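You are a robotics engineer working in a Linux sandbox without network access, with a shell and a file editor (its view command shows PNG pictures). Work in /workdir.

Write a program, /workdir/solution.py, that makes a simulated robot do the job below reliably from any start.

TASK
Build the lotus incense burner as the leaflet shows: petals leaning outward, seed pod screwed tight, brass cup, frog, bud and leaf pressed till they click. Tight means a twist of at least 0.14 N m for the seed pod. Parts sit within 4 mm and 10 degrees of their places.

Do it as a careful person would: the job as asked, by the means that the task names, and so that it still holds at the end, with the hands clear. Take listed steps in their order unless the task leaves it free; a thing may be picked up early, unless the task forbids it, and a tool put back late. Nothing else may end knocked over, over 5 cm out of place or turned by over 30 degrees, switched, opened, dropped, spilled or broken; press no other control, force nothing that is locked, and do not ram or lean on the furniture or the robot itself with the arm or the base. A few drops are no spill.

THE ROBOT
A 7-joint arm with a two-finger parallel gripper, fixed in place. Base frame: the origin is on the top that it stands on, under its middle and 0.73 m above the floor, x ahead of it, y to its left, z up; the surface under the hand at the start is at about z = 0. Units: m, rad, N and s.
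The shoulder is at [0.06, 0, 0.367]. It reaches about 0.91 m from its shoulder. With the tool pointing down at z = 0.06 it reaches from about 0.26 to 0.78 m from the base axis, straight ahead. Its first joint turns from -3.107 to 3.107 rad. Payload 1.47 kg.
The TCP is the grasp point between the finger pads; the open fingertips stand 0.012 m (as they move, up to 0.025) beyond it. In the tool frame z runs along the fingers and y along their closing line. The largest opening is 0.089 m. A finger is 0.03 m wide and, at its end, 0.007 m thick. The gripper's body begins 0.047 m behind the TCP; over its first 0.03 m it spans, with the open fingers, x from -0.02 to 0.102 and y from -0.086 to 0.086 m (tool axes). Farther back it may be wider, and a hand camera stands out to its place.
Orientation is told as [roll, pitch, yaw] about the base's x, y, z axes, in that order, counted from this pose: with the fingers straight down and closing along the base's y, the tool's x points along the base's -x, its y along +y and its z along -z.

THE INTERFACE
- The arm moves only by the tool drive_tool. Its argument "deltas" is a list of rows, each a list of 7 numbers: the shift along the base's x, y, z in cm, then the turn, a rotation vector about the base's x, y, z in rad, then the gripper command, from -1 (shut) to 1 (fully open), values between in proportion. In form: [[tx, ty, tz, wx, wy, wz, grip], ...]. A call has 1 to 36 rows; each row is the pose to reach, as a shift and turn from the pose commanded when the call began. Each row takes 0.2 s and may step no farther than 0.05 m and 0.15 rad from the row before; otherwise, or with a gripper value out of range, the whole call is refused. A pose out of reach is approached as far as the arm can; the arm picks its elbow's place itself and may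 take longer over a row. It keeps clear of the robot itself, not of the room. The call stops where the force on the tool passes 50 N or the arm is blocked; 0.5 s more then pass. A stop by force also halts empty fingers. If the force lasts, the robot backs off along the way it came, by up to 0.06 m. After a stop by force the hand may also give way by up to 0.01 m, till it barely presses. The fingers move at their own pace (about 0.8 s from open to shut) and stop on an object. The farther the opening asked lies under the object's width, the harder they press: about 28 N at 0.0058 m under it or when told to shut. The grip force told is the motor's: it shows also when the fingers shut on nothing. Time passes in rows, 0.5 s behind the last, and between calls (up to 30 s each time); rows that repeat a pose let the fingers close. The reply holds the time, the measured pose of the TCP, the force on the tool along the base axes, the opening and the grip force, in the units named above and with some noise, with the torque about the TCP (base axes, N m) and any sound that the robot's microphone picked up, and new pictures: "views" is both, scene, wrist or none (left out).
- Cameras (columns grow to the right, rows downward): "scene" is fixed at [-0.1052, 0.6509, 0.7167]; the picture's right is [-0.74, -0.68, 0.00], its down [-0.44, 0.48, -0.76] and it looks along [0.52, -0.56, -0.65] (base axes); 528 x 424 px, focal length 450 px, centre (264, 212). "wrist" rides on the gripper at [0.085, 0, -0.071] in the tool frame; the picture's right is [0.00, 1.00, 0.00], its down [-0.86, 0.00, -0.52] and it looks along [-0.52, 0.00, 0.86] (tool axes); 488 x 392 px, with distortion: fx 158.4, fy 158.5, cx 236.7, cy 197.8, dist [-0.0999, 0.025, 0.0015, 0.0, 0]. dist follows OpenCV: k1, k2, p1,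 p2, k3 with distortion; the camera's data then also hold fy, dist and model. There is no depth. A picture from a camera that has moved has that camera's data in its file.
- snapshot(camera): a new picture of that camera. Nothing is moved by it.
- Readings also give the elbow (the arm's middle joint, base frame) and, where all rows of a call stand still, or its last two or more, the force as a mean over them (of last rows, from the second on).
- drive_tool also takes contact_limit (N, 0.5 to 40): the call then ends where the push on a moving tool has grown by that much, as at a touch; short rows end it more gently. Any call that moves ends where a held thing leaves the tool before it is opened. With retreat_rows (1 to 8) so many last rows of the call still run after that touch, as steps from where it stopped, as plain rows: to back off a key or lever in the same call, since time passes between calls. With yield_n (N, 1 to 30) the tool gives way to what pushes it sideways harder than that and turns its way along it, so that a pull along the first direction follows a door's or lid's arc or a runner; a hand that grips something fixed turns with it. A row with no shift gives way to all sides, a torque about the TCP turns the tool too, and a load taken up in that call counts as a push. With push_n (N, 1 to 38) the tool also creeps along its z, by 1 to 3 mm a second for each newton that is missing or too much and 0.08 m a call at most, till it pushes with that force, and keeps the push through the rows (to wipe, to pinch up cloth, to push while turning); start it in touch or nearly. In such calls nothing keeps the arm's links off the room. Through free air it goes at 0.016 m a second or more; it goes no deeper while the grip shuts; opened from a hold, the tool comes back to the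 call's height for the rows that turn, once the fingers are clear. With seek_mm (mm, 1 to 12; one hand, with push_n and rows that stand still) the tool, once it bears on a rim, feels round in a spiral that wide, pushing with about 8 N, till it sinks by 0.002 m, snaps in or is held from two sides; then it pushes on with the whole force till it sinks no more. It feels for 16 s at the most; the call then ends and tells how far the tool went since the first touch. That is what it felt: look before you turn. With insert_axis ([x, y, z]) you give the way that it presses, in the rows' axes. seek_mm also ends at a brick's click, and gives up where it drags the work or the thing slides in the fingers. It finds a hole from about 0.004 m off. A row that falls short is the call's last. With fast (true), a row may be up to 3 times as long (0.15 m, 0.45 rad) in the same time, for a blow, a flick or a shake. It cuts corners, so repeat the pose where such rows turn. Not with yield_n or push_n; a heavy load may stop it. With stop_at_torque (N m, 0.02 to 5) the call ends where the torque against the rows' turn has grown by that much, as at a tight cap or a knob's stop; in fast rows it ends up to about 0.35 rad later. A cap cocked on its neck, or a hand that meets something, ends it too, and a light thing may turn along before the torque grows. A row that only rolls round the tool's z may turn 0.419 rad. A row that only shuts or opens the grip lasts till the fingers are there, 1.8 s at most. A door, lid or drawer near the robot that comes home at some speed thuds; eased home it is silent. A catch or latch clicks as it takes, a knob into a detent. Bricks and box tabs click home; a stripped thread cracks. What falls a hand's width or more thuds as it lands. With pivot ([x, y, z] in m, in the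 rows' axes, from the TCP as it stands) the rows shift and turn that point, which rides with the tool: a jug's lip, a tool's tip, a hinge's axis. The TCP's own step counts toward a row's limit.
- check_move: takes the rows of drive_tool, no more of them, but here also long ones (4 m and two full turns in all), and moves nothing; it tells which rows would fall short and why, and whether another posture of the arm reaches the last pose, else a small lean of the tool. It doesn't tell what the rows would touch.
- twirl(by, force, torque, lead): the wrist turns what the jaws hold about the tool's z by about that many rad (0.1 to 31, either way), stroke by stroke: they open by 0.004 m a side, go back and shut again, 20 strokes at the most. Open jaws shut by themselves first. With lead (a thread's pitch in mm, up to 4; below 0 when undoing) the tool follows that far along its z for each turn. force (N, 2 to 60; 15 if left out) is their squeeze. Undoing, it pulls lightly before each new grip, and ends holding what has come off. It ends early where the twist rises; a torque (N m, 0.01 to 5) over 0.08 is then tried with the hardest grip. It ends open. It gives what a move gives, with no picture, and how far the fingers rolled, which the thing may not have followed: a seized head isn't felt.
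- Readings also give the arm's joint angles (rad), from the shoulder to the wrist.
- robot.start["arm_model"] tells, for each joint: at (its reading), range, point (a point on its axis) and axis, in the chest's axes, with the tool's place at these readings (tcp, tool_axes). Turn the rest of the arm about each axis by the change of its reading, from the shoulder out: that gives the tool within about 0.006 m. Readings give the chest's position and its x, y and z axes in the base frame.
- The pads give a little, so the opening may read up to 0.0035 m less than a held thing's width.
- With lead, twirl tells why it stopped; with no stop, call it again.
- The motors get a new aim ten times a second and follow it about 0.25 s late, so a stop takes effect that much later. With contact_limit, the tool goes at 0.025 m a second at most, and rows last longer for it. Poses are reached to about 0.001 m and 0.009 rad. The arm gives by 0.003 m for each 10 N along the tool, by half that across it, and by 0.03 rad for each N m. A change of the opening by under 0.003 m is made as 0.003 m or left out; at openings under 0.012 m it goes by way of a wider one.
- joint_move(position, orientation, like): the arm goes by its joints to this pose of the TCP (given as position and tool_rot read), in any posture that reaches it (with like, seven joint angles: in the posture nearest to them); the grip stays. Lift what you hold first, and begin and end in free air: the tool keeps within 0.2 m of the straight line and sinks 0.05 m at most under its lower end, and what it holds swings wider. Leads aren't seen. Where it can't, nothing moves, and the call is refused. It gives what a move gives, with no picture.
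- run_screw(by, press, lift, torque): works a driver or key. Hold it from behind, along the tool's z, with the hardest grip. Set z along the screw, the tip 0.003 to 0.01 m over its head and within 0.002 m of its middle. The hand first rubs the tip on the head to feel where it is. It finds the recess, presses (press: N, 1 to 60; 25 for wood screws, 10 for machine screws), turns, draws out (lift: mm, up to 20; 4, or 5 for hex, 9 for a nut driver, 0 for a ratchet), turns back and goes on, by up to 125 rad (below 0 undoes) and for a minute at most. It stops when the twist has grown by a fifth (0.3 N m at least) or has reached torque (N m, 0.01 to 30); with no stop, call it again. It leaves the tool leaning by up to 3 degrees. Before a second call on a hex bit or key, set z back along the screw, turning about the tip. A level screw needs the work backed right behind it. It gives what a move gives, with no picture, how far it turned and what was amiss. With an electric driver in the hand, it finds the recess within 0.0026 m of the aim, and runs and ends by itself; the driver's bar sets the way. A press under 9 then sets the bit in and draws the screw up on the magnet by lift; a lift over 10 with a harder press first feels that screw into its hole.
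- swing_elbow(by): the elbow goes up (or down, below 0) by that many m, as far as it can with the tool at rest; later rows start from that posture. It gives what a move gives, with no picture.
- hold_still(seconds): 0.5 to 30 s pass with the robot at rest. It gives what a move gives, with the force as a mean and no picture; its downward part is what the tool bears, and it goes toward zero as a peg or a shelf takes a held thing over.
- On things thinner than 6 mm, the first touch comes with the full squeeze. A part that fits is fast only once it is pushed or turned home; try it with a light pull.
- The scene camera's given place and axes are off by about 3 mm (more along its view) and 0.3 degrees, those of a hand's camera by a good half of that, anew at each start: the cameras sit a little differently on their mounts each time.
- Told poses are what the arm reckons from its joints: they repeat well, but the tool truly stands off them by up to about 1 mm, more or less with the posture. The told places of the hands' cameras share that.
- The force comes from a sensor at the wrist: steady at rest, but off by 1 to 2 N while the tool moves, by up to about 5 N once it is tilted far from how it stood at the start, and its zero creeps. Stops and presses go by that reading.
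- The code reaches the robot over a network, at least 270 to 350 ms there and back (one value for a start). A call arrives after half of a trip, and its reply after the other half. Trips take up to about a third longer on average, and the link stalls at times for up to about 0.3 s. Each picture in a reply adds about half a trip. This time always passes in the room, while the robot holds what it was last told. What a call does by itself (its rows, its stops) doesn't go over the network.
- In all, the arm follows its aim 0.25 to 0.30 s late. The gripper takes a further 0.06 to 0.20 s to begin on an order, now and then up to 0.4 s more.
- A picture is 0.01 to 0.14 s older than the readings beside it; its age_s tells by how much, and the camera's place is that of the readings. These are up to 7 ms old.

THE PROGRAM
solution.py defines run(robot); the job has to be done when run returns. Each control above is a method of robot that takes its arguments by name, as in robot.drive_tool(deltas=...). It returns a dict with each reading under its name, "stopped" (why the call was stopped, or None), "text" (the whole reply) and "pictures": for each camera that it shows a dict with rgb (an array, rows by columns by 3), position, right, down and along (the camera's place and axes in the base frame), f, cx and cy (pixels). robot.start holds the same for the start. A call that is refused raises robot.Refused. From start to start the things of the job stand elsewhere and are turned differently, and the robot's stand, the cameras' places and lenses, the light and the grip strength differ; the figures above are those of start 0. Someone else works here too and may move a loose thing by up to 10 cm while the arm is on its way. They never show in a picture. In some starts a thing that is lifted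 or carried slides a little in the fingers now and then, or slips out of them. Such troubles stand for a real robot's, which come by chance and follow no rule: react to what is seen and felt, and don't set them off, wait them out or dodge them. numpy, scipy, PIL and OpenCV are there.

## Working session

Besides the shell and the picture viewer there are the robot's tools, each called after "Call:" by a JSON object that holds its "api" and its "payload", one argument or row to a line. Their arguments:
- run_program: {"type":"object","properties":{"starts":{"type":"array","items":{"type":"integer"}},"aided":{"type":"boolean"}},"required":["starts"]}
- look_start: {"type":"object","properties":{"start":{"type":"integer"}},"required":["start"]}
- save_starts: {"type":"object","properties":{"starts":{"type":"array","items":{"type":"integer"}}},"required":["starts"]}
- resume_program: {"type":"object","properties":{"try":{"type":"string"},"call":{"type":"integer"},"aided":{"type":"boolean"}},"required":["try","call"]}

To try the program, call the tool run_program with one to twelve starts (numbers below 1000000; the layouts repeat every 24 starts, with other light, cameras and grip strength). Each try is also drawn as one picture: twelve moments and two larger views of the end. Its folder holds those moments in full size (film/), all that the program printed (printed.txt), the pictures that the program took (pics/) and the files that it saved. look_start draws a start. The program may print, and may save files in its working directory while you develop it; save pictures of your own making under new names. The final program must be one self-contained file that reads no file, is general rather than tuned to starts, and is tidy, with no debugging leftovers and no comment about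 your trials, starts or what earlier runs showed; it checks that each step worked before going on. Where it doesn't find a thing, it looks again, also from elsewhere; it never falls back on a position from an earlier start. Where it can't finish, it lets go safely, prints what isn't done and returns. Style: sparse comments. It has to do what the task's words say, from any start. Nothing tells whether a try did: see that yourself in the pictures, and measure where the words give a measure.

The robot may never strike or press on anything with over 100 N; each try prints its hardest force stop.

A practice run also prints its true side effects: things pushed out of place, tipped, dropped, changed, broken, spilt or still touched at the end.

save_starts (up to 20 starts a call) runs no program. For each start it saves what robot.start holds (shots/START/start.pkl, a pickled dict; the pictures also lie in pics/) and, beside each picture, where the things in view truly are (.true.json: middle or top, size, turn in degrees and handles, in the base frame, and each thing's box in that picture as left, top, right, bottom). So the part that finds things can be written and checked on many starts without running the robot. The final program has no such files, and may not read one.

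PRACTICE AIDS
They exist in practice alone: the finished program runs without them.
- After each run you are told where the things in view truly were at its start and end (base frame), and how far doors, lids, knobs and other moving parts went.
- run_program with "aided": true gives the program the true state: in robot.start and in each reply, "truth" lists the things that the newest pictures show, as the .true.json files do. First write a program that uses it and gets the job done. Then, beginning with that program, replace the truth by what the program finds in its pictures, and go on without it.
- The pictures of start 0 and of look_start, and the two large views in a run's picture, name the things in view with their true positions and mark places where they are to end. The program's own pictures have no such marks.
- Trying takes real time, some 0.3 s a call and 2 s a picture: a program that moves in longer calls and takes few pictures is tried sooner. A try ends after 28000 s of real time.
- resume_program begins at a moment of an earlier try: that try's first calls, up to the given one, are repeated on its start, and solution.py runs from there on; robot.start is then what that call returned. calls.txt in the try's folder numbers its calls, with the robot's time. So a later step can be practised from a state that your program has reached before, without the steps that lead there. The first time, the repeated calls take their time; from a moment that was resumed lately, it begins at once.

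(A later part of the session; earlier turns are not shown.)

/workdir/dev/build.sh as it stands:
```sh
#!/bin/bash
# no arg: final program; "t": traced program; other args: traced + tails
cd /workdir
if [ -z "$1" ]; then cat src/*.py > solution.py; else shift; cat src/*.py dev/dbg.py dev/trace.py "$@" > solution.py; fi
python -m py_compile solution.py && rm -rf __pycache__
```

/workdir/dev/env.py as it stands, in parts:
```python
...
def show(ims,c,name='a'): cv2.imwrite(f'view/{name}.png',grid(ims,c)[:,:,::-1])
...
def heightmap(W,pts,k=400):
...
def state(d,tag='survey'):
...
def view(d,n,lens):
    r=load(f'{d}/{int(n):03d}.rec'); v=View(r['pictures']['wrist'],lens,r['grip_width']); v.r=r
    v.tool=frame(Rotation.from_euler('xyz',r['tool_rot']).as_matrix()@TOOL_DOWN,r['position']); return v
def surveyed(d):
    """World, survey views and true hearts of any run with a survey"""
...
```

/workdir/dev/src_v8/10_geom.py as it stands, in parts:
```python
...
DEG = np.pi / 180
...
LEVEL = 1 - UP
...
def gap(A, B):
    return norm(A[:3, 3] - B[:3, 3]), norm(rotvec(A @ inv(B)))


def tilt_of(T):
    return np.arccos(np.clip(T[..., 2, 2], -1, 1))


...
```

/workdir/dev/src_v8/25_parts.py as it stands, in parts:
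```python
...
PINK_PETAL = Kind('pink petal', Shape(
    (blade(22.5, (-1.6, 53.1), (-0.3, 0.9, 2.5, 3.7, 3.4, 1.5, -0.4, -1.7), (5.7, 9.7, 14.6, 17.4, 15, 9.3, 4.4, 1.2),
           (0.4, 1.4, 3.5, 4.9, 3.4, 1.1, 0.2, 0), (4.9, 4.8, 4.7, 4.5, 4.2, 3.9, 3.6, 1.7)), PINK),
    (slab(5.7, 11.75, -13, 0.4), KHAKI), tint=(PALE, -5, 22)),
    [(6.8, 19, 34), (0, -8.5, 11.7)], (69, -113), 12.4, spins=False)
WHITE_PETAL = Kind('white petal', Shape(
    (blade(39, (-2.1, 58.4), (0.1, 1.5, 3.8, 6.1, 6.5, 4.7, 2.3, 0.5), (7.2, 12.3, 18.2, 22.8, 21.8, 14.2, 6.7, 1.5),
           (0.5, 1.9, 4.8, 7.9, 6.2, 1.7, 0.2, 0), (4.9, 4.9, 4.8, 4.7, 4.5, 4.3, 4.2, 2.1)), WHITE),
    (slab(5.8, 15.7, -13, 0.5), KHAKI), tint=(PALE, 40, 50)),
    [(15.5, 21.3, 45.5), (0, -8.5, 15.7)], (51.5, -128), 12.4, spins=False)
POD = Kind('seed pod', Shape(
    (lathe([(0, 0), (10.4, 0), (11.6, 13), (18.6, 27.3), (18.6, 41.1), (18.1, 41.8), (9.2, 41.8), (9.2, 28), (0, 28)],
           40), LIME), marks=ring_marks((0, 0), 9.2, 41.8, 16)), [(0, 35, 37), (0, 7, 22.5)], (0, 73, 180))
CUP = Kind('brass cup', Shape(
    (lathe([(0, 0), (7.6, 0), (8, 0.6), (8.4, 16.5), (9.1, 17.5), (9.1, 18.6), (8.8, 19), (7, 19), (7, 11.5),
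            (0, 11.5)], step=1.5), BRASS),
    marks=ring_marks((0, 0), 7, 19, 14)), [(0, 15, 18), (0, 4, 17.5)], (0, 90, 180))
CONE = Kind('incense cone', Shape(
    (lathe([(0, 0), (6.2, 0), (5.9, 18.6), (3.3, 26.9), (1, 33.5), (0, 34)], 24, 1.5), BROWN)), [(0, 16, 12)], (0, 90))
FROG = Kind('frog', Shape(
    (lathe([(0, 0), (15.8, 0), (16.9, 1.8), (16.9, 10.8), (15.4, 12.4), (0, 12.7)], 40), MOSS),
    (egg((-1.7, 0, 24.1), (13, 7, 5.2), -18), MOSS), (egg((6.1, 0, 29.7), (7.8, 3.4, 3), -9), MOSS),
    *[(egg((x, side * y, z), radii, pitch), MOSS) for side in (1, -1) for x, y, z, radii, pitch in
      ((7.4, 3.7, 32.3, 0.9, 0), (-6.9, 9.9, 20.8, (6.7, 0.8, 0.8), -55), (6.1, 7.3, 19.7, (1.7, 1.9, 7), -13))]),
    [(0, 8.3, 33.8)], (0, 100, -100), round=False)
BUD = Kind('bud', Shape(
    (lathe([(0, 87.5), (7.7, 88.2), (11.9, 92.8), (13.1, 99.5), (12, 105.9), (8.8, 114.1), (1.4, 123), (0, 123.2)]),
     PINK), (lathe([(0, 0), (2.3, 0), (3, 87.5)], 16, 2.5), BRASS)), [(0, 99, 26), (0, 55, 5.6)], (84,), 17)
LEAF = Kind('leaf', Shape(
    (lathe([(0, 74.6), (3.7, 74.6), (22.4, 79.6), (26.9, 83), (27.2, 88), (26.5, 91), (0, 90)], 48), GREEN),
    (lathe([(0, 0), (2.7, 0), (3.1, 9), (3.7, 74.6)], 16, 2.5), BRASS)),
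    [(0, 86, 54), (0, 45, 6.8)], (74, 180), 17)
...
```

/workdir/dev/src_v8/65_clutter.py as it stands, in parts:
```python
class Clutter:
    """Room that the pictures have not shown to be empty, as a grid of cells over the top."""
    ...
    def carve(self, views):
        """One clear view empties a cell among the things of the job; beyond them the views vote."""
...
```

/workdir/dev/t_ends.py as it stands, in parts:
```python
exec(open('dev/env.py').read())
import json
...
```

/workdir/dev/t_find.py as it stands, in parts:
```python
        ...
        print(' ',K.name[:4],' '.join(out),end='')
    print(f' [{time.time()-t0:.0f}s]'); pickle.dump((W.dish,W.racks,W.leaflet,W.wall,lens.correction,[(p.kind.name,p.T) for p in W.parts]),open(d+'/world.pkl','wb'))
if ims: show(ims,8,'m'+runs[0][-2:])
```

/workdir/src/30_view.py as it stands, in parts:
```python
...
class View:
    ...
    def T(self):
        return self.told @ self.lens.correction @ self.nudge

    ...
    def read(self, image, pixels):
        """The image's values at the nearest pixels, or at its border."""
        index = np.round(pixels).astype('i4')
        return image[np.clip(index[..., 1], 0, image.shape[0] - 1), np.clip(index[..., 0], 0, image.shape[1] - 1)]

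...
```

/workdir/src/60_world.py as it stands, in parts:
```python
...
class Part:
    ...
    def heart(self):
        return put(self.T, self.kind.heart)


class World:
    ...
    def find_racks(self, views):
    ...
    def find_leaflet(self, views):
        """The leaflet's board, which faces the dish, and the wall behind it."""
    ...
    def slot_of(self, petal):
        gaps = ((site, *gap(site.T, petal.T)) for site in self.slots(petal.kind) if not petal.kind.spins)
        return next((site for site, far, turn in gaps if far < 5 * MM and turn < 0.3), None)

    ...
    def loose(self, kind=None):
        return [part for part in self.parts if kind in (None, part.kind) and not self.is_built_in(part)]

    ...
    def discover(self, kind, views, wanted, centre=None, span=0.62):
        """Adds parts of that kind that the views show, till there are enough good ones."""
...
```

```bash
cd /workdir; export OMP_NUM_THREADS=1; cat > dev/t_survey.py <<'E'
exec(open('dev/env.py').read())
# replays the survey's computation on recorded views
for d in sys.argv[1:]:
    d='runs/'+d.replace('/','_start'); W0,V,_=surveyed(d); K0=state(d)[1]; t0=time.time()
    lens=W0.lens; lens.board=None; W=World(W0.chain,lens); W.dish=W0.dish
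    W.find_leaflet(V); W.racks=W.find_racks(V)
    for kind,count in ((POD,1),(BUD,1),(LEAF,1),(FROG,1),(PINK_PETAL,5),(WHITE_PETAL,5),(CUP,1),(CONE,1)):
        W.discover(kind,V,count)
        for v in V: v.cache.clear()
    K=Clutter(W); K.carve(V)
    print(d,len(V),'leaflet',gap(W.leaflet,W0.leaflet),len(W.racks),'clutter',len(K.points),len(K0.points),f'{time.time()-t0:.0f}s')
    print('  ',' '.join(p.kind.name[:2]+f'{p.merit*100:.0f}({min(norm(p.heart-o.heart) for o in W0.parts)*1000:.0f})' for p in W.parts))
    show([heightmap(W0,K0.points),heightmap(W,K.points)],2,'s'+d[-2:])
E
(timeout 500 python dev/t_survey.py 031/82 > /tmp/a.txt 2>&1 &  D=36 timeout 500 python dev/t_ends.py 0 24 4 > /tmp/b.txt 2>&1; wait); cat /tmp/a.txt; cat /tmp/b.txt | tr '\n' ' '
```

```text
runs/031_start82 13 leaflet (np.float64(9.940427201383981e-05), np.float64(0.00011907448551789236)) 2 clutter 23847 21720 17s
   se88(0) bu78(0) le85(0) fr74(0) pi89(0) pi90(0) pi89(0) pi84(0) pi56(2) wh90(0) wh76(3) wh89(0) wh89(0) wh65(0) br83(0) in87(0)
0|frog 5.6(42) 1|frog 2.9(112) 2|frog 4.3(60) 3|frog 5.9(41) 4|frog 2.1(144) 5|frog 3.1(80) 6|frog 3.0(115) 7|frog 3.8(59) 8|frog 4.7(61) 9|frog 5.4(30) 10|frog 3.4(120) 11|frog 3.1(119) 12|frog 3.6(93) 13|frog 3.7(56) 14|frog 1.6(134) 15|frog 4.6(59) 16|frog 3.2(79) 17|frog 4.8(20) 18|frog 3.8(68) 19|frog 4.7(51) 20|frog 3.1(138) 21|frog 3.9(66) 22|frog 3.4(97) 23|frog 2.5(134) 
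```

```bash
cd /workdir; export OMP_NUM_THREADS=1; cat > /tmp/t.py <<'E'
exec(open('dev/env.py').read())
d='runs/031_start82'
tags=sorted(glob.glob(d+'/1[4-6]*.state')); print(tags)
W,K=state(d,'160')
for p in W.loose(PINK_PETAL): print(p.heart.round(3),tilt_of(p.T)/DEG)
V=[view(d,n,W.lens) for n in (155,156,157)]
W.parts=[p for p in W.parts if p.kind is not PINK_PETAL or p.site or W.slot_of(p)]
print(len(W.parts))
for p in W.discover(PINK_PETAL,V,1,V[-1].T[:3,3]*LEVEL,0.25): print('found',p.heart.round(3),tilt_of(p.T)/DEG,p.merit)
E
(timeout 300 python /tmp/t.py > /tmp/a.txt 2>&1 &  D=0 timeout 500 python dev/t_ends.py 0 24 4 > /tmp/b.txt 2>&1; wait); cat /tmp/a.txt; cat /tmp/b.txt | tr '\n' ' '; grep -n "slipped" -A8 runs/031_start82/log.txt | head -30
```

```text
['runs/031_start82/160.state', 'runs/031_start82/162.state', 'runs/031_start82/164.state', 'runs/031_start82/166.state', 'runs/031_start82/168.state']
[ 0.49 -0.04  0.01] 69.26082219213411
[ 0.17 -0.19  0.01] 69.3118946194425
[0.53 0.2  0.04] 24.912304298979123
13
found [ 0.48 -0.03  0.02] 69.38528950278695 0.835565221492005
0|frog 6.5(18) 1|frog 4.8(23) 2|frog 4.9(17) 3|frog 8.0(10) 4|frog 2.4(108) 5|frog 4.2(59) 6|frog 4.9(58) 7|frog 4.8(51) 8|frog 4.8(51) 9|frog inf(0) 10|frog 4.0(59) 11|frog 3.8(60) 12|frog 5.0(20) 13|frog 4.7(29) 14|frog 1.5(137) 15|frog 5.3(51) 16|frog 4.1(59) 17|frog 5.1(50) 18|frog 4.9(59) 19|frog 5.0(50) 20|frog 3.6(112) 21|frog 4.9(21) 22|frog 5.0(50) 23|frog 3.5(130) 131:! #154 c353 advance the pink petal slipped out
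132-  found #157 526,204,17 t25 y77 m0.44
133-#160 c365 t886 pink petal 506,-57,7 t69 y134 m0.90 v2
134-! no plan 0s
135-#162 c370 t899 pink petal 179,-172,7 t70 y-118 m0.88 v2
136-  plan 11.6 spot 257,365,29 t69 y120 lean 4 3 pad 11,0,21  in 14s
137-#164 c378 t930 pink petal 518,216,17 t34 y-174 m0.31 v2
138-! no plan 0s
139-! drag None
```

```bash
cd /workdir; export OMP_NUM_THREADS=1; cat > dev/lint.py <<'E'
import ast,builtins,glob,re,symtable
src=''.join(open(f).read() for f in sorted(glob.glob('/workdir/src/*.py')))
top=symtable.symtable(src,'s','exec'); G={s.get_name() for s in top.get_symbols() if s.is_assigned() or s.is_imported() or s.is_namespace()}
def walk(t):
    for s in t.get_symbols():
        if s.is_global() and s.is_referenced() and s.get_name() not in G and not hasattr(builtins,s.get_name()): print('undefined',s.get_name(),t.get_name())
        if t.get_type()=='function' and s.is_local() and not s.is_referenced() and s.get_name()[0] not in '_.' and s.get_name()!='self' and not any(s.get_name() in [x.get_name() for x in c.get_symbols()] for c in allkids(t)): print('unused local',s.get_name(),t.get_name())
    for c in t.get_children(): walk(c)
def allkids(t): return [k for c in t.get_children() for k in [c]+allkids(c)]
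walk(top)
tree=ast.parse(src); words=re.findall(r'\w+',src)
from collections import Counter; C=Counter(words)
defs={n.name for n in ast.walk(tree) if isinstance(n,(ast.FunctionDef,ast.ClassDef))}
stored={n.attr for n in ast.walk(tree) if isinstance(n,ast.Attribute) and isinstance(n.ctx,ast.Store)}
loaded={n.attr for n in ast.walk(tree) if isinstance(n,ast.Attribute) and isinstance(n.ctx,ast.Load)}
print('used once',[g for g in G|defs if C[g]==1]); print('stored only',stored-loaded)
print('self-attrs never stored',{n.attr for n in ast.walk(tree) if isinstance(n,ast.Attribute) and isinstance(n.value,ast.Name) and n.value.id in('self','hand','world','scout','held','part','step','planner','plan','grips','kind','site')}-stored-defs)
print('long lines',sum(len(l)>120 for l in src.split('\n')))
E
python dev/lint.py; dev/build.sh t; wc -l solution.py
```

```text
unused local step lathe
unused local width slot_marks
unused local edge slot_marks
unused local covers fit
unused local T balls
unused local axes balls
unused local shoulder balls
unused local elbow balls
unused local wrist balls
unused local coarse hand_room
unused local grip rows
unused local raised route
unused local middles find_racks
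unused local turn find_line
unused local stage merit
unused local dish seated_at
unused local kind loose
unused local but covers
unused local seated covers
unused local opened __init__
unused local wider __init__
unused local grips endings
unused local points endings
unused local T onward
unused local height sweep
unused local space sweep
unused local square see_held
unused local dish __init__
unused local depth __init__
used once []
stored only set()
self-attrs never stored {'LOW', 'HIGH', 'STEP', 'FAR'}
long lines 11
2479 solution.py
```

Call:
{"api": "run_program", "payload": {
  "starts": [88,89,90,91,92,93,94,95,103,104,105,109]
}}

```text
start 88: the program ran to its end; ended at 2540 s after 1177 calls; force stops 0; side effects: none; picture: runs/036_start88/film.png
truly, at the start (base frame, m): lotus leaf dish middle [0.32, 0.183, 0.028], turned -96.0 degrees; small pink petal middle [0.21, -0.009, 0.039], turned -2.0 degrees; small pink petal middle [0.477, -0.067, 0.005], turned 148.0 degrees; small pink petal middle [0.38, -0.25, 0.005], turned 35.0 degrees; small pink petal middle [0.227, -0.267, 0.005], turned -132.0 degrees; small pink petal middle [0.456, -0.101, 0.006], turned 68.0 degrees; large white petal middle [0.1, 0.338, 0.006], turned -127.0 degrees; large white petal middle [0.246, 0.445, 0.037], turned 0.0 degrees; large white petal middle [0.013, 0.376, 0.006], turned 157.0 degrees; large white petal middle [0.498, 0.517, 0.006], turned -152.0 degrees; large white petal middle [0.321, 0.408, 0.037], turned 0.0 degrees; incense cone middle [0.432, -0.084, 0.017], turned -35.0 degrees; seed pod middle [0.349, -0.022, 0.041], turned 88.0 degrees; brass incense cup middle [0.412, -0.035, 0.01], turned -87.0 degrees; lotus bud middle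 [0.345, -0.135, 0.066], turned -92.0 degrees; lotus leaf middle [0.383, 0.515, 0.05], turned -90.0 degrees
truly, at the end (base frame, m): lotus leaf dish middle [0.318, 0.184, 0.028], turned -103.0 degrees; small pink petal middle [0.343, 0.157, 0.06], turned -49.0 degrees; small pink petal middle [0.352, 0.198, 0.06], turned 23.0 degrees; small pink petal middle [0.283, 0.192, 0.06], turned 167.0 degrees; small pink petal middle [0.3, 0.153, 0.06], turned -121.0 degrees; small pink petal middle [0.315, 0.22, 0.06], turned 95.0 degrees; large white petal middle [0.351, 0.24, 0.044], turned 59.0 degrees; large white petal middle [0.276, 0.233, 0.044], turned 131.0 degrees; large white petal middle [0.259, 0.158, 0.044], turned -157.0 degrees; large white petal middle [0.325, 0.12, 0.044], turned -85.0 degrees; large white petal middle [0.382, 0.17, 0.044], turned -13.0 degrees; incense cone middle [0.319, 0.185, 0.105], turned 14.0 degrees; seed pod middle [0.318, 0.184, 0.062], turned 113.0 degrees; brass incense cup middle [0.318, 0.184, 0.086], turned -153.0 degrees; lotus bud middle [0.38, 0.114, 0.072], turned -79.0 degrees; lotus leaf middle [0.405, 0.221, 0.056], turned -136.0 degrees

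start 89: the program ran to its end; ended at 2625 s after 1227 calls; force stops 0; side effects: none; picture: runs/036_start89/film.png
truly, at the start (base frame, m): lotus leaf dish middle [0.277, 0.115, 0.028], turned -91.0 degrees; small pink petal middle [0.518, -0.126, 0.005], turned 26.0 degrees; small pink petal middle [0.415, -0.093, 0.005], turned 71.0 degrees; small pink petal middle [0.409, -0.285, 0.005], turned -149.0 degrees; small pink petal middle [0.342, -0.294, 0.005], turned -168.0 degrees; large white petal middle [0.479, 0.469, 0.006], turned 25.0 degrees; large white petal middle [0.41, 0.297, 0.006], turned 2.0 degrees; large white petal middle [0.282, 0.487, 0.024], turned -77.0 degrees; large white petal middle [0.407, 0.381, 0.006], turned -163.0 degrees; large white petal middle [0.362, 0.561, 0.006], turned -107.0 degrees; incense cone middle [0.403, -0.167, 0.017], turned -80.0 degrees; seed pod middle [0.308, -0.074, 0.041], turned 90.0 degrees; brass incense cup middle [0.434, -0.219, 0.01], turned -27.0 degrees; lotus bud middle [0.307, -0.187, 0.066], turned -91.0 degrees; lotus leaf middle [-0.013, 0.347, 0.016], turned -137.0 degrees; burner frog middle [0.333, 0.34, 0.036], turned -90.0 degrees
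truly, at the end (base frame, m): lotus leaf dish middle [0.283, 0.122, 0.028], turned -91.0 degrees; small pink petal middle [0.272, 0.156, 0.06], turned 107.0 degrees; small pink petal middle [0.312, 0.1, 0.06], turned -37.0 degrees; small pink petal middle [0.313, 0.142, 0.06], turned 35.0 degrees; small pink petal middle [0.247, 0.122, 0.06], turned 179.0 degrees; small pink petal middle [0.272, 0.087, 0.06], turned -109.0 degrees; large white petal middle [0.302, 0.059, 0.044], turned -73.0 degrees; large white petal middle [0.348, 0.121, 0.044], turned -1.0 degrees; large white petal middle [0.23, 0.084, 0.044], turned -145.0 degrees; large white petal middle [0.232, 0.161, 0.044], turned 143.0 degrees; large white petal middle [0.304, 0.183, 0.044], turned 71.0 degrees; incense cone middle [0.284, 0.122, 0.105], turned -30.0 degrees; seed pod middle [0.283, 0.122, 0.062], turned 119.0 degrees; brass incense cup middle [0.283, 0.122, 0.086], turned 88.0 degrees; lotus bud middle [0.358, 0.065, 0.072], turned -89.0 degrees; lotus leaf middle [0.36, 0.175, 0.056], turned 58.0 degrees

start 90: the program ran to its end; ended at 3148 s after 1630 calls; force stops 0; side effects: none; picture: runs/036_start90/film.png
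truly, at the start (base frame, m): lotus leaf dish middle [0.313, 0.178, 0.028], turned -88.0 degrees; small pink petal middle [0.275, -0.27, 0.005], turned -3.0 degrees; small pink petal middle [0.252, -0.184, 0.024], turned 128.0 degrees; small pink petal middle [0.308, -0.051, 0.039], turned 0.0 degrees; small pink petal middle [0.515, -0.126, 0.005], turned 110.0 degrees; large white petal middle [0.113, 0.528, 0.006], turned 127.0 degrees; large white petal middle [0.253, 0.581, 0.006], turned 161.0 degrees; large white petal middle [0.119, 0.289, 0.006], turned -86.0 degrees; large white petal middle [0.321, 0.482, 0.037], turned 0.0 degrees; large white petal middle [0.468, 0.453, 0.006], turned 63.0 degrees; incense cone middle [0.461, 0.265, 0.017], turned 36.0 degrees; seed pod middle [0.378, -0.025, 0.041], turned 90.0 degrees; brass incense cup middle [0.533, -0.092, 0.01], turned 35.0 degrees; lotus bud middle [0.378, -0.138, 0.066], turned -90.0 degrees; lotus leaf middle [0.56, 0.469, 0.015], turned -24.0 degrees; burner frog middle [0.383, 0.39, 0.036], turned -90.0 degrees
truly, at the end (base frame, m): lotus leaf dish middle [0.312, 0.178, 0.028], turned -88.0 degrees; small pink petal middle [0.34, 0.201, 0.06], turned 38.0 degrees; small pink petal middle [0.302, 0.144, 0.06], turned -106.0 degrees; small pink petal middle [0.299, 0.212, 0.06], turned 110.0 degrees; small pink petal middle [0.342, 0.158, 0.06], turned -34.0 degrees; small pink petal middle [0.276, 0.177, 0.06], turned -178.0 degrees; large white petal middle [0.258, 0.214, 0.044], turned 146.0 degrees; large white petal middle [0.239, 0.508, 0.037], turned 3.0 degrees; large white petal middle [0.33, 0.241, 0.044], turned 74.0 degrees; large white petal middle [0.261, 0.138, 0.044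], turned -142.0 degrees; large white petal middle [0.377, 0.181, 0.044], turned 2.0 degrees; incense cone middle [0.461, 0.265, 0.017], turned 36.0 degrees; seed pod middle [0.312, 0.178, 0.062], turned 140.0 degrees; brass incense cup middle [0.312, 0.178, 0.086], turned 168.0 degrees; lotus bud middle [0.378, -0.14, 0.065], turned -91.0 degrees; lotus leaf middle [0.56, 0.469, 0.015], turned -24.0 degrees
Not done: the white petal and the steps after it.

start 91: the program ran to its end; ended at 2866 s after 1291 calls; force stops 0; side effects: none; picture: runs/036_start91/film.png
truly, at the start (base frame, m): lotus leaf dish middle [0.288, 0.113, 0.028], turned -91.0 degrees; small pink petal middle [0.224, -0.275, 0.004], turned 127.0 degrees; small pink petal middle [0.401, -0.25, 0.022], turned 99.0 degrees; small pink petal middle [0.484, -0.213, 0.005], turned -4.0 degrees; small pink petal middle [0.453, -0.034, 0.005], turned -71.0 degrees; large white petal middle [0.188, 0.435, 0.006], turned 67.0 degrees; large white petal middle [0.067, 0.278, 0.006], turned 73.0 degrees; large white petal middle [0.211, 0.523, 0.006], turned 25.0 degrees; large white petal middle [0.335, 0.415, 0.037], turned -3.0 degrees; large white petal middle [0.524, 0.367, 0.006], turned -81.0 degrees; incense cone middle [0.459, 0.257, 0.017], turned -134.0 degrees; seed pod middle [0.378, -0.075, 0.041], turned 90.0 degrees; brass incense cup middle [0.464, 0.032, 0.01], turned 64.0 degrees; lotus bud middle [0.378, -0.188, 0.066], turned -90.0 degrees; lotus leaf middle [0.398, 0.444, 0.05], turned -93.0 degrees; burner frog middle [0.391, 0.319, 0.036], turned -93.0 degrees
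truly, at the end (base frame, m): lotus leaf dish middle [0.301, 0.12, 0.028], turned -91.0 degrees; small pink petal middle [0.291, 0.154, 0.06], turned 107.0 degrees; small pink petal middle [0.33, 0.142, 0.061], turned 35.0 degrees; small pink petal middle [0.29, 0.086, 0.06], turned -109.0 degrees; small pink petal middle [0.265, 0.121, 0.06], turned 179.0 degrees; small pink petal middle [0.331, 0.098, 0.06], turned -37.0 degrees; large white petal middle [0.32, 0.058, 0.044], turned -73.0 degrees; large white petal middle [0.323, 0.181, 0.044], turned 71.0 degrees; large white petal middle [0.249, 0.159, 0.044], turned 143.0 degrees; large white petal middle [0.248, 0.083, 0.044], turned -145.0 degrees; large white petal middle [0.366, 0.119, 0.044], turned -1.0 degrees; incense cone middle [0.302, 0.12, 0.105], turned 167.0 degrees; seed pod middle [0.301, 0.12, 0.062], turned 147.0 degrees; brass incense cup middle [0.301, 0.12, 0.086], turned -67.0 degrees; lotus bud middle [0.376, 0.064, 0.072], turned -38.0 degrees; lotus leaf middle [0.378, 0.174, 0.056], turned -97.0 degrees

start 92: the program ran to its end; ended at 1546 s after 692 calls; force stops 0; side effects: none; picture: runs/036_start92/film.png
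truly, at the start (base frame, m): lotus leaf dish middle [0.352, -0.098, 0.028], turned -135.0 degrees; small pink petal middle [0.231, -0.18, 0.021], turned -131.0 degrees; small pink petal middle [0.096, -0.211, 0.039], turned -45.0 degrees; small pink petal middle [0.254, -0.403, 0.005], turned 1.0 degrees; small pink petal middle [0.036, -0.316, 0.021], turned 56.0 degrees; small pink petal middle [0.034, -0.377, 0.005], turned 30.0 degrees; large white petal middle [0.57, -0.07, 0.006], turned 157.0 degrees; large white petal middle [0.59, 0.188, 0.024], turned -106.0 degrees; large white petal middle [0.316, 0.175, 0.006], turned 171.0 degrees; large white petal middle [0.769, -0.002, 0.006], turned -25.0 degrees; large white petal middle [0.693, -0.032, 0.006], turned 58.0 degrees; incense cone middle [0.459, -0.205, 0.017], turned 57.0 degrees; seed pod middle [0.237, -0.269, 0.041], turned 45.0 degrees; brass incense cup middle [0.352, -0.465, 0.01], turned -175.0 degrees; lotus bud middle [0.156, -0.348, 0.066], turned -136.0 degrees; lotus leaf middle [0.518, 0.24, 0.026], turned -93.0 degrees
truly, at the end (base frame, m): lotus leaf dish middle [0.351, -0.096, 0.028], turned -140.0 degrees; small pink petal middle [0.231, -0.18, 0.021], turned -131.0 degrees; small pink petal middle [0.096, -0.211, 0.039], turned -45.0 degrees; small pink petal middle [0.254, -0.403, 0.005], turned 1.0 degrees; small pink petal middle [0.036, -0.316, 0.021], turned 56.0 degrees; small pink petal middle [0.034, -0.377, 0.005], turned 30.0 degrees; large white petal middle [0.57, -0.07, 0.006], turned 157.0 degrees; large white petal middle [0.59, 0.188, 0.024], turned -106.0 degrees; large white petal middle [0.316, 0.175, 0.006], turned 171.0 degrees; large white petal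 middle [0.769, -0.002, 0.006], turned -25.0 degrees; large white petal middle [0.693, -0.032, 0.006], turned 58.0 degrees; incense cone middle [0.459, -0.205, 0.017], turned 57.0 degrees; seed pod middle [0.351, -0.096, 0.062], turned 88.0 degrees; brass incense cup middle [0.35, -0.096, 0.086], turned -128.0 degrees; lotus bud middle [0.156, -0.348, 0.066], turned -136.0 degrees; lotus leaf middle [0.52, 0.24, 0.026], turned -26.0 degrees
Not done: the brass cup and the steps after it.

start 93: the program ran to its end; ended at 2447 s after 1034 calls; force stops 0; side effects: none; picture: runs/036_start93/film.png
truly, at the start (base frame, m): lotus leaf dish middle [0.302, 0.132, 0.028], turned -82.0 degrees; small pink petal middle [0.238, -0.067, 0.039], turned 0.0 degrees; small pink petal middle [0.45, -0.072, 0.005], turned -60.0 degrees; small pink petal middle [0.467, -0.27, 0.005], turned -50.0 degrees; small pink petal middle [0.274, -0.253, 0.02], turned 98.0 degrees; small pink petal middle [0.487, -0.179, 0.005], turned 39.0 degrees; large white petal middle [0.044, 0.374, 0.006], turned -166.0 degrees; large white petal middle [0.152, 0.354, 0.006], turned 87.0 degrees; large white petal middle [0.25, 0.512, 0.022], turned -66.0 degrees; large white petal middle [0.4, 0.569, 0.006], turned -177.0 degrees; large white petal middle [0.321, 0.358, 0.037], turned 0.0 degrees; incense cone middle [0.47, 0.173, 0.017], turned -73.0 degrees; seed pod middle [0.378, -0.075, 0.041], turned 90.0 degrees; brass incense cup middle [0.606, -0.137, 0.01], turned -139.0 degrees; lotus bud middle [0.378, -0.188, 0.066], turned -90.0 degrees; lotus leaf middle [0.53, 0.445, 0.015], turned 19.0 degrees
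truly, at the end (base frame, m): lotus leaf dish middle [0.301, 0.131, 0.028], turned -94.0 degrees; small pink petal middle [0.292, 0.167, 0.06], turned 104.0 degrees; small pink petal middle [0.329, 0.108, 0.06], turned -40.0 degrees; small pink petal middle [0.287, 0.098, 0.06], turned -112.0 degrees; small pink petal middle [0.331, 0.151, 0.06], turned 32.0 degrees; small pink petal middle [0.265, 0.134, 0.06], turned 176.0 degrees; large white petal middle [0.251, 0.173, 0.044], turned 140.0 degrees; large white petal middle [0.246, 0.097, 0.044], turned -148.0 degrees; large white petal middle [0.365, 0.127, 0.044], turned -4.0 degrees; large white petal middle [0.4, 0.569, 0.006], turned -177.0 degrees; large white petal middle [0.321, 0.358, 0.037], turned 0.0 degrees; incense cone middle [0.47, 0.173, 0.017], turned -73.0 degrees; seed pod middle [0.301, 0.131, 0.062], turned 117.0 degrees; brass incense cup middle [0.301, 0.131, 0.086], turned 58.0 degrees; lotus bud middle [0.377, -0.19, 0.065], turned -90.0 degrees; lotus leaf middle [0.53, 0.445, 0.015], turned 19.0 degrees
Not done: the white petal and the steps after it.

start 94: the program ran to its end; ended at 3289 s after 1565 calls; force stops 0; side effects: none; picture: runs/036_start94/film.png
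truly, at the start (base frame, m): lotus leaf dish middle [0.299, -0.107, 0.028], turned -131.0 degrees; small pink petal middle [0.316, -0.344, 0.005], turned -12.0 degrees; small pink petal middle [0.154, -0.529, 0.005], turned -53.0 degrees; small pink petal middle [0.025, -0.312, 0.039], turned -45.0 degrees; small pink petal middle [-0.027, -0.375, 0.005], turned -109.0 degrees; small pink petal middle [-0.076, -0.402, 0.005], turned 139.0 degrees; large white petal middle [0.47, 0.281, 0.006], turned -178.0 degrees; large white petal middle [0.574, -0.054, 0.006], turned 46.0 degrees; large white petal middle [0.683, -0.066, 0.006], turned 19.0 degrees; large white petal middle [0.679, 0.066, 0.006], turned -78.0 degrees; large white petal middle [0.48, 0.026, 0.037], turned -45.0 degrees; incense cone middle [0.241, -0.476, 0.017], turned -177.0 degrees; seed pod middle [0.214, -0.32, 0.041], turned 45.0 degrees; brass incense cup middle [0.034, -0.438, 0.01], turned 178.0 degrees; lotus bud middle [0.134, -0.4, 0.066], turned -135.0 degrees; lotus leaf middle [0.38, 0.114, 0.025], turned 171.0 degrees
truly, at the end (base frame, m): lotus leaf dish middle [0.314, -0.11, 0.028], turned -133.0 degrees; small pink petal middle [0.35, -0.114, 0.06], turned -7.0 degrees; small pink petal middle [0.282, -0.127, 0.06], turned -151.0 degrees; small pink petal middle [0.33, -0.077, 0.06], turned 65.0 degrees; small pink petal middle [0.321, -0.145, 0.06], turned -79.0 degrees; small pink petal middle [0.288, -0.085, 0.06], turned 137.0 degrees; large white petal middle [0.287, -0.169, 0.044], turned -115.0 degrees; large white petal middle [0.371, -0.078, 0.044], turned 29.0 degrees; large white petal middle [0.25, -0.102, 0.044], turned 173.0 degrees; large white petal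 middle [0.362, -0.154, 0.044], turned -43.0 degrees; large white petal middle [0.302, -0.046, 0.044], turned 101.0 degrees; incense cone middle [0.314, -0.11, 0.105], turned -123.0 degrees; seed pod middle [0.314, -0.11, 0.062], turned 57.0 degrees; brass incense cup middle [0.314, -0.11, 0.086], turned -62.0 degrees; lotus bud middle [0.333, -0.202, 0.072], turned -44.0 degrees; lotus leaf middle [0.407, -0.121, 0.056], turned 29.0 degrees

start 95: the program ran to its end; ended at 2411 s after 1108 calls; force stops 0; side effects: none; picture: runs/036_start95/film.png
truly, at the start (base frame, m): lotus leaf dish middle [0.27, -0.281, 0.028], turned -177.0 degrees; small pink petal middle [0.083, -0.238, 0.039], turned -90.0 degrees; small pink petal middle [-0.032, -0.451, 0.005], turned 28.0 degrees; small pink petal middle [0.033, -0.503, 0.005], turned -29.0 degrees; small pink petal middle [0.049, -0.308, 0.039], turned -90.0 degrees; small pink petal middle [-0.167, -0.287, 0.005], turned -94.0 degrees; large white petal middle [0.621, -0.087, 0.006], turned 0.0 degrees; large white petal middle [0.457, -0.055, 0.006], turned -69.0 degrees; large white petal middle [0.538, -0.501, 0.006], turned -119.0 degrees; large white petal middle [0.638, -0.548, 0.006], turned -47.0 degrees; large white petal middle [0.5, -0.141, 0.006], turned 159.0 degrees; incense cone middle [0.148, -0.454, 0.017], turned 37.0 degrees; seed pod middle [0.075, -0.378, 0.041], turned 0.0 degrees; brass incense cup middle [0.25, -0.444, 0.01], turned 26.0 degrees; lotus bud middle [-0.038, -0.378, 0.066], turned 180.0 degrees; lotus leaf middle [0.615, -0.383, 0.05], turned -180.0 degrees
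truly, at the end (base frame, m): lotus leaf dish middle [0.269, -0.28, 0.028], turned -177.0 degrees; small pink petal middle [0.25, -0.31, 0.06], turned -123.0 degrees; small pink petal middle [0.291, -0.309, 0.06], turned -51.0 degrees; small pink petal middle [0.267, -0.244, 0.06], turned 93.0 degrees; small pink petal middle [0.303, -0.265, 0.06], turned 21.0 degrees; small pink petal middle [0.234, -0.271, 0.06], turned 165.0 degrees; large white petal middle [0.273, -0.344, 0.044], turned -87.0 degrees; large white petal middle [0.332, -0.296, 0.044], turned -15.0 degrees; large white petal middle [0.209, -0.303, 0.044], turned -159.0 degrees; large white petal middle [0.228, -0.23, 0.044], turned 129.0 degrees; large white petal middle [0.305, -0.225, 0.044], turned 57.0 degrees; incense cone middle [0.27, -0.28, 0.105], turned 162.0 degrees; seed pod middle [0.269, -0.28, 0.062], turned 4.0 degrees; brass incense cup middle [0.269, -0.28, 0.086], turned -156.0 degrees; lotus bud middle [0.219, -0.359, 0.072], turned -56.0 degrees; lotus leaf middle [0.329, -0.352, 0.056], turned 104.0 degrees

start 103: the program ran to its end; ended at 2261 s after 1053 calls; force stops 0; side effects: none; picture: runs/036_start103/film.png
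truly, at the start (base frame, m): lotus leaf dish middle [0.287, 0.198, 0.028], turned -90.0 degrees; small pink petal middle [0.361, -0.289, 0.005], turned -138.0 degrees; small pink petal middle [0.312, -0.211, 0.005], turned -162.0 degrees; small pink petal middle [0.531, -0.211, 0.005], turned 8.0 degrees; small pink petal middle [0.235, -0.215, 0.004], turned 167.0 degrees; small pink petal middle [0.442, -0.036, 0.005], turned -97.0 degrees; large white petal middle [0.106, 0.508, 0.006], turned 102.0 degrees; large white petal middle [0.259, 0.449, 0.037], turned -1.0 degrees; large white petal middle [0.1, 0.39, 0.006], turned 51.0 degrees; large white petal middle [0.541, 0.53, 0.006], turned 31.0 degrees; large white petal middle [0.333, 0.411, 0.037], turned -1.0 degrees; incense cone middle [0.453, -0.13, 0.017], turned -156.0 degrees; seed pod middle [0.356, -0.017, 0.041], turned 84.0 degrees; brass incense cup middle [0.439, 0.296, 0.01], turned 78.0 degrees; lotus bud middle [0.345, -0.13, 0.066], turned -96.0 degrees; lotus leaf middle [0.396, 0.517, 0.05], turned -91.0 degrees
truly, at the end (base frame, m): lotus leaf dish middle [0.287, 0.197, 0.028], turned -90.0 degrees; small pink petal middle [0.276, 0.232, 0.06], turned 108.0 degrees; small pink petal middle [0.316, 0.219, 0.06], turned 36.0 degrees; small pink petal middle [0.316, 0.176, 0.06], turned -36.0 degrees; small pink petal middle [0.251, 0.197, 0.06], turned -180.0 degrees; small pink petal middle [0.276, 0.163, 0.06], turned -108.0 degrees; large white petal middle [0.352, 0.198, 0.044], turned 0.0 degrees; large white petal middle [0.234, 0.235, 0.044], turned 144.0 degrees; large white petal middle [0.307, 0.259, 0.044], turned 72.0 degrees; large white petal middle [0.308, 0.136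, 0.044], turned -72.0 degrees; large white petal middle [0.235, 0.159, 0.044], turned -144.0 degrees; incense cone middle [0.287, 0.198, 0.105], turned -96.0 degrees; seed pod middle [0.287, 0.197, 0.062], turned 146.0 degrees; brass incense cup middle [0.287, 0.197, 0.086], turned -16.0 degrees; lotus bud middle [0.363, 0.143, 0.072], turned -17.0 degrees; lotus leaf middle [0.362, 0.253, 0.056], turned -103.0 degrees

start 104: the program ran to its end; ended at 2783 s after 1354 calls; force stops 0; side effects: none; picture: runs/036_start104/film.png
truly, at the start (base frame, m): lotus leaf dish middle [0.319, 0.119, 0.028], turned -92.0 degrees; small pink petal middle [0.325, -0.267, 0.005], turned 24.0 degrees; small pink petal middle [0.238, -0.135, 0.039], turned 0.0 degrees; small pink petal middle [0.511, -0.221, 0.005], turned -28.0 degrees; small pink petal middle [0.404, -0.295, 0.005], turned 29.0 degrees; small pink petal middle [0.292, -0.375, 0.005], turned -87.0 degrees; large white petal middle [0.47, 0.42, 0.006], turned 173.0 degrees; large white petal middle [0.352, 0.527, 0.006], turned -9.0 degrees; large white petal middle [0.108, 0.453, 0.006], turned -112.0 degrees; large white petal middle [0.485, 0.484, 0.006], turned -72.0 degrees; large white petal middle [0.321, 0.358, 0.037], turned 0.0 degrees; incense cone middle [0.443, -0.122, 0.017], turned -107.0 degrees; seed pod middle [0.378, -0.075, 0.041], turned 90.0 degrees; brass incense cup middle [0.45, -0.083, 0.01], turned -180.0 degrees; lotus bud middle [0.378, -0.188, 0.066], turned -90.0 degrees; lotus leaf middle [0.093, 0.358, 0.016], turned -102.0 degrees
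truly, at the end (base frame, m): lotus leaf dish middle [0.319, 0.118, 0.028], turned -92.0 degrees; small pink petal middle [0.306, 0.085, 0.06], turned -110.0 degrees; small pink petal middle [0.283, 0.119, 0.06], turned 178.0 degrees; small pink petal middle [0.349, 0.138, 0.06], turned 34.0 degrees; small pink petal middle [0.309, 0.153, 0.06], turned 106.0 degrees; small pink petal middle [0.346, 0.095, 0.06], turned -38.0 degrees; large white petal middle [0.341, 0.179, 0.044], turned 70.0 degrees; large white petal middle [0.268, 0.158, 0.044], turned 142.0 degrees; large white petal middle [0.384, 0.116, 0.044], turned -2.0 degrees; large white petal middle [0.265, 0.082, 0.044], turned -146.0 degrees; large white petal middle [0.337, 0.056, 0.044], turned -74.0 degrees; incense cone middle [0.319, 0.118, 0.105], turned -69.0 degrees; seed pod middle [0.319, 0.118, 0.062], turned 98.0 degrees; brass incense cup middle [0.319, 0.118, 0.086], turned -106.0 degrees; lotus bud middle [0.393, 0.061, 0.072], turned -5.0 degrees; lotus leaf middle [0.397, 0.171, 0.056], turned 78.0 degrees

start 105: the program ran to its end; ended at 3819 s after 1659 calls; force stops 0; side effects: none; picture: runs/036_start105/film.png
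truly, at the start (base frame, m): lotus leaf dish middle [0.269, 0.04, 0.028], turned -93.0 degrees; small pink petal middle [0.524, -0.269, 0.005], turned -141.0 degrees; small pink petal middle [0.418, -0.332, 0.005], turned 21.0 degrees; small pink petal middle [0.335, -0.333, 0.024], turned 127.0 degrees; small pink petal middle [0.067, -0.347, 0.005], turned -101.0 degrees; small pink petal middle [0.378, -0.266, 0.005], turned 152.0 degrees; large white petal middle [0.232, 0.416, 0.021], turned -67.0 degrees; large white petal middle [0.04, 0.418, 0.006], turned 165.0 degrees; large white petal middle [0.271, 0.332, 0.037], turned 0.0 degrees; large white petal middle [0.442, 0.342, 0.006], turned 12.0 degrees; incense cone middle [0.396, -0.2, 0.017], turned -138.0 degrees; seed pod middle [0.319, -0.168, 0.041], turned 86.0 degrees; brass incense cup middle [0.445, -0.364, 0.01], turned -101.0 degrees; lotus bud middle [0.311, -0.281, 0.066], turned -94.0 degrees; lotus leaf middle [0.333, 0.365, 0.05], turned -90.0 degrees; burner frog middle [0.333, 0.24, 0.036], turned -90.0 degrees
truly, at the end (base frame, m): lotus leaf dish middle [0.268, 0.041, 0.028], turned -97.0 degrees; small pink petal middle [0.299, 0.06, 0.061], turned 28.0 degrees; small pink petal middle [0.232, 0.046, 0.06], turned 173.0 degrees; small pink petal middle [0.261, 0.077, 0.06], turned 101.0 degrees; small pink petal middle [0.251, 0.01, 0.061], turned -115.0 degrees; small pink petal middle [0.293, 0.015, 0.061], turned -43.0 degrees; large white petal middle [0.28, -0.022, 0.044], turned -79.0 degrees; large white petal middle [0.296, 0.1, 0.044], turned 65.0 degrees; large white petal middle [0.211, 0.011, 0.044], turned -151.0 degrees; large white petal middle [0.333, 0.033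, 0.044], turned -7.0 degrees; large white petal middle [0.221, 0.086, 0.044], turned 137.0 degrees; incense cone middle [0.396, -0.2, 0.017], turned -138.0 degrees; seed pod middle [0.268, 0.041, 0.062], turned -138.0 degrees; brass incense cup middle [0.268, 0.041, 0.086], turned -43.0 degrees; lotus bud middle [0.299, -0.28, 0.065], turned -99.0 degrees; lotus leaf middle [0.333, 0.365, 0.05], turned -90.0 degrees
Not done: the frog and the steps after it.

start 109: the program ran to its end; ended at 2097 s after 994 calls; force stops 0; side effects: none; picture: runs/036_start109/film.png
truly, at the start (base frame, m): lotus leaf dish middle [0.325, 0.089, 0.028], turned -88.0 degrees; small pink petal middle [0.244, -0.326, 0.004], turned 132.0 degrees; small pink petal middle [0.274, -0.386, 0.005], turned -152.0 degrees; small pink petal middle [0.127, -0.32, 0.005], turned -129.0 degrees; small pink petal middle [0.322, -0.139, 0.039], turned -6.0 degrees; small pink petal middle [0.485, -0.273, 0.005], turned 110.0 degrees; large white petal middle [0.246, 0.419, 0.037], turned 0.0 degrees; large white petal middle [0.131, 0.465, 0.006], turned 149.0 degrees; large white petal middle [0.139, 0.339, 0.006], turned 8.0 degrees; large white petal middle [0.321, 0.382, 0.037], turned 0.0 degrees; large white petal middle [0.321, 0.308, 0.037], turned 0.0 degrees; incense cone middle [0.473, 0.059, 0.017], turned 79.0 degrees; seed pod middle [0.394, -0.12, 0.041], turned 84.0 degrees; brass incense cup middle [0.459, -0.128, 0.01], turned 37.0 degrees; lotus bud middle [0.383, -0.233, 0.066], turned -96.0 degrees; lotus leaf middle [0.462, 0.374, 0.015], turned -114.0 degrees
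truly, at the end (base frame, m): lotus leaf dish middle [0.325, 0.089, 0.028], turned -88.0 degrees; small pink petal middle [0.355, 0.11, 0.06], turned 38.0 degrees; small pink petal middle [0.289, 0.088, 0.06], turned -178.0 degrees; small pink petal middle [0.313, 0.123, 0.06], turned 110.0 degrees; small pink petal middle [0.355, 0.068, 0.06], turned -34.0 degrees; small pink petal middle [0.315, 0.054, 0.06], turned -106.0 degrees; large white petal middle [0.274, 0.049, 0.044], turned -142.0 degrees; large white petal middle [0.271, 0.125, 0.044], turned 146.0 degrees; large white petal middle [0.347, 0.028, 0.044], turned -70.0 degrees; large white petal middle [0.343, 0.151, 0.044], turned 74.0 degrees; large white petal middle [0.39, 0.091, 0.044], turned 2.0 degrees; incense cone middle [0.325, 0.089, 0.105], turned 32.0 degrees; seed pod middle [0.325, 0.089, 0.062], turned 136.0 degrees; brass incense cup middle [0.325, 0.089, 0.086], turned -169.0 degrees; lotus bud middle [0.403, 0.036, 0.072], turned -88.0 degrees; lotus leaf middle [0.399, 0.146, 0.056], turned 29.0 degrees
```

```bash
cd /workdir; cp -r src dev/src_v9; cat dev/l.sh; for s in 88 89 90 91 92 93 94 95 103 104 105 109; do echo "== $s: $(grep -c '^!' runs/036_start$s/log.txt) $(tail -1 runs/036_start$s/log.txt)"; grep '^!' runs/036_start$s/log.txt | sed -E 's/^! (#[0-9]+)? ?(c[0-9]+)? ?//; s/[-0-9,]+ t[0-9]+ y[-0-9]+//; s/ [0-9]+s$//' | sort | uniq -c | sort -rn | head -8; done
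```

```text
#!/bin/bash
# l.sh 019/31 [from-pattern] [lines]: log without the observation lines
sed -E 's/stops so far: [0-9]+, the hardest at [0-9]+ N//' runs/${1/\//_start}/log.txt | awk '!/^   #/ && !/fingers rolled: 9/ && !/^ *$/' | awk -v p="${2:-.}" '$0~p{f=1} f' | head -${3:-70} | cut -c1-${W:-120}
== 88: 6 end 2539.6 cpu 235 mem 341
      1 no plan
      1 drag 54,0,0
      1 advance the seed pod does not come tight
      1 advance the robot refuses (it found no way there; nothing moved)
      1 advance the brass cup slid in the fingers
      1 advance the brass cup does not go in
== 89: 6 end 2625.1 cpu 348 mem 344
      1 no plan
      1 forgot white petal 
      1 drag 51,-88,0
      1 advance the white petal is not where it was
      1 advance the white petal has moved
      1 advance the arm was stopped on its way
== 90: 125 end 3147.6 cpu 241 mem 336
     49 no plan
     21 drag None
     21 advance no grip on the white petal
      5 drag -18,0,0
      4 drag 18,0,0
      3 forgot white petal 
      3 drag -24,3,0
      3 drag -18,2,0
== 91: 16 end 2865.6 cpu 366 mem 372
      5 no plan
      3 advance the hand met something
      2 forgot white petal 
      2 drag -31,-18,0
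      2 advance the white petal is not where it was
      1 drag -11,41,0
      1 advance the white petal has moved
== 92: 20 end 1546.3 cpu 115 mem 359
     19 advance the brass cup does not click
      1 advance the grip is out of reach
== 93: 107 end 2446.9 cpu 389 mem 348
     31 no plan
     31 drag None
     31 advance no grip on the white petal
      4 forgot white petal 
      4 advance the white petal is not where it was
      3 advance the hand met something
      1 forgot brass cup 
      1 advance the fingers closed to 5 mm, not on the brass cup
== 94: 20 end 3289.1 cpu 298 mem 364
      6 advance the white petal does not go in
      5 no plan
      2 advance the hand met something
      1 forgot brass cup 
      1 drag 14,-11,0
      1 drag -0,-60,0
      1 advance the leaf does not go in
      1 advance the fingers closed to 33 mm, not on the white petal
== 95: 3 end 2411.3 cpu 223 mem 363
      2 advance the pink petal does not go in
      1 advance the seed pod has moved
== 103: 9 end 2260.7 cpu 204 mem 381
      5 no plan
      2 drag 9,-22,0
      2 drag 6,-23,0
== 104: 21 end 2783.0 cpu 245 mem 335
      6 no plan
      2 drag None
      2 advance the white petal does not go in
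      2 advance the hand met something
      2 advance no grip on the white petal
      1 forgot white petal 
      1 drag 58,16,0
      1 drag 46,12,0
== 105: 29 end 3819.0 cpu 868 mem 349
     23 advance the place is out of reach
      3 advance the white petal does not go in
      1 no plan
      1 drag -7,54,0
      1 advance the seed pod slipped out
== 109: 9 end 2096.7 cpu 211 mem 354
      4 no plan
      4 advance no grip on the incense cone
      1 advance the white petal does not go in
```

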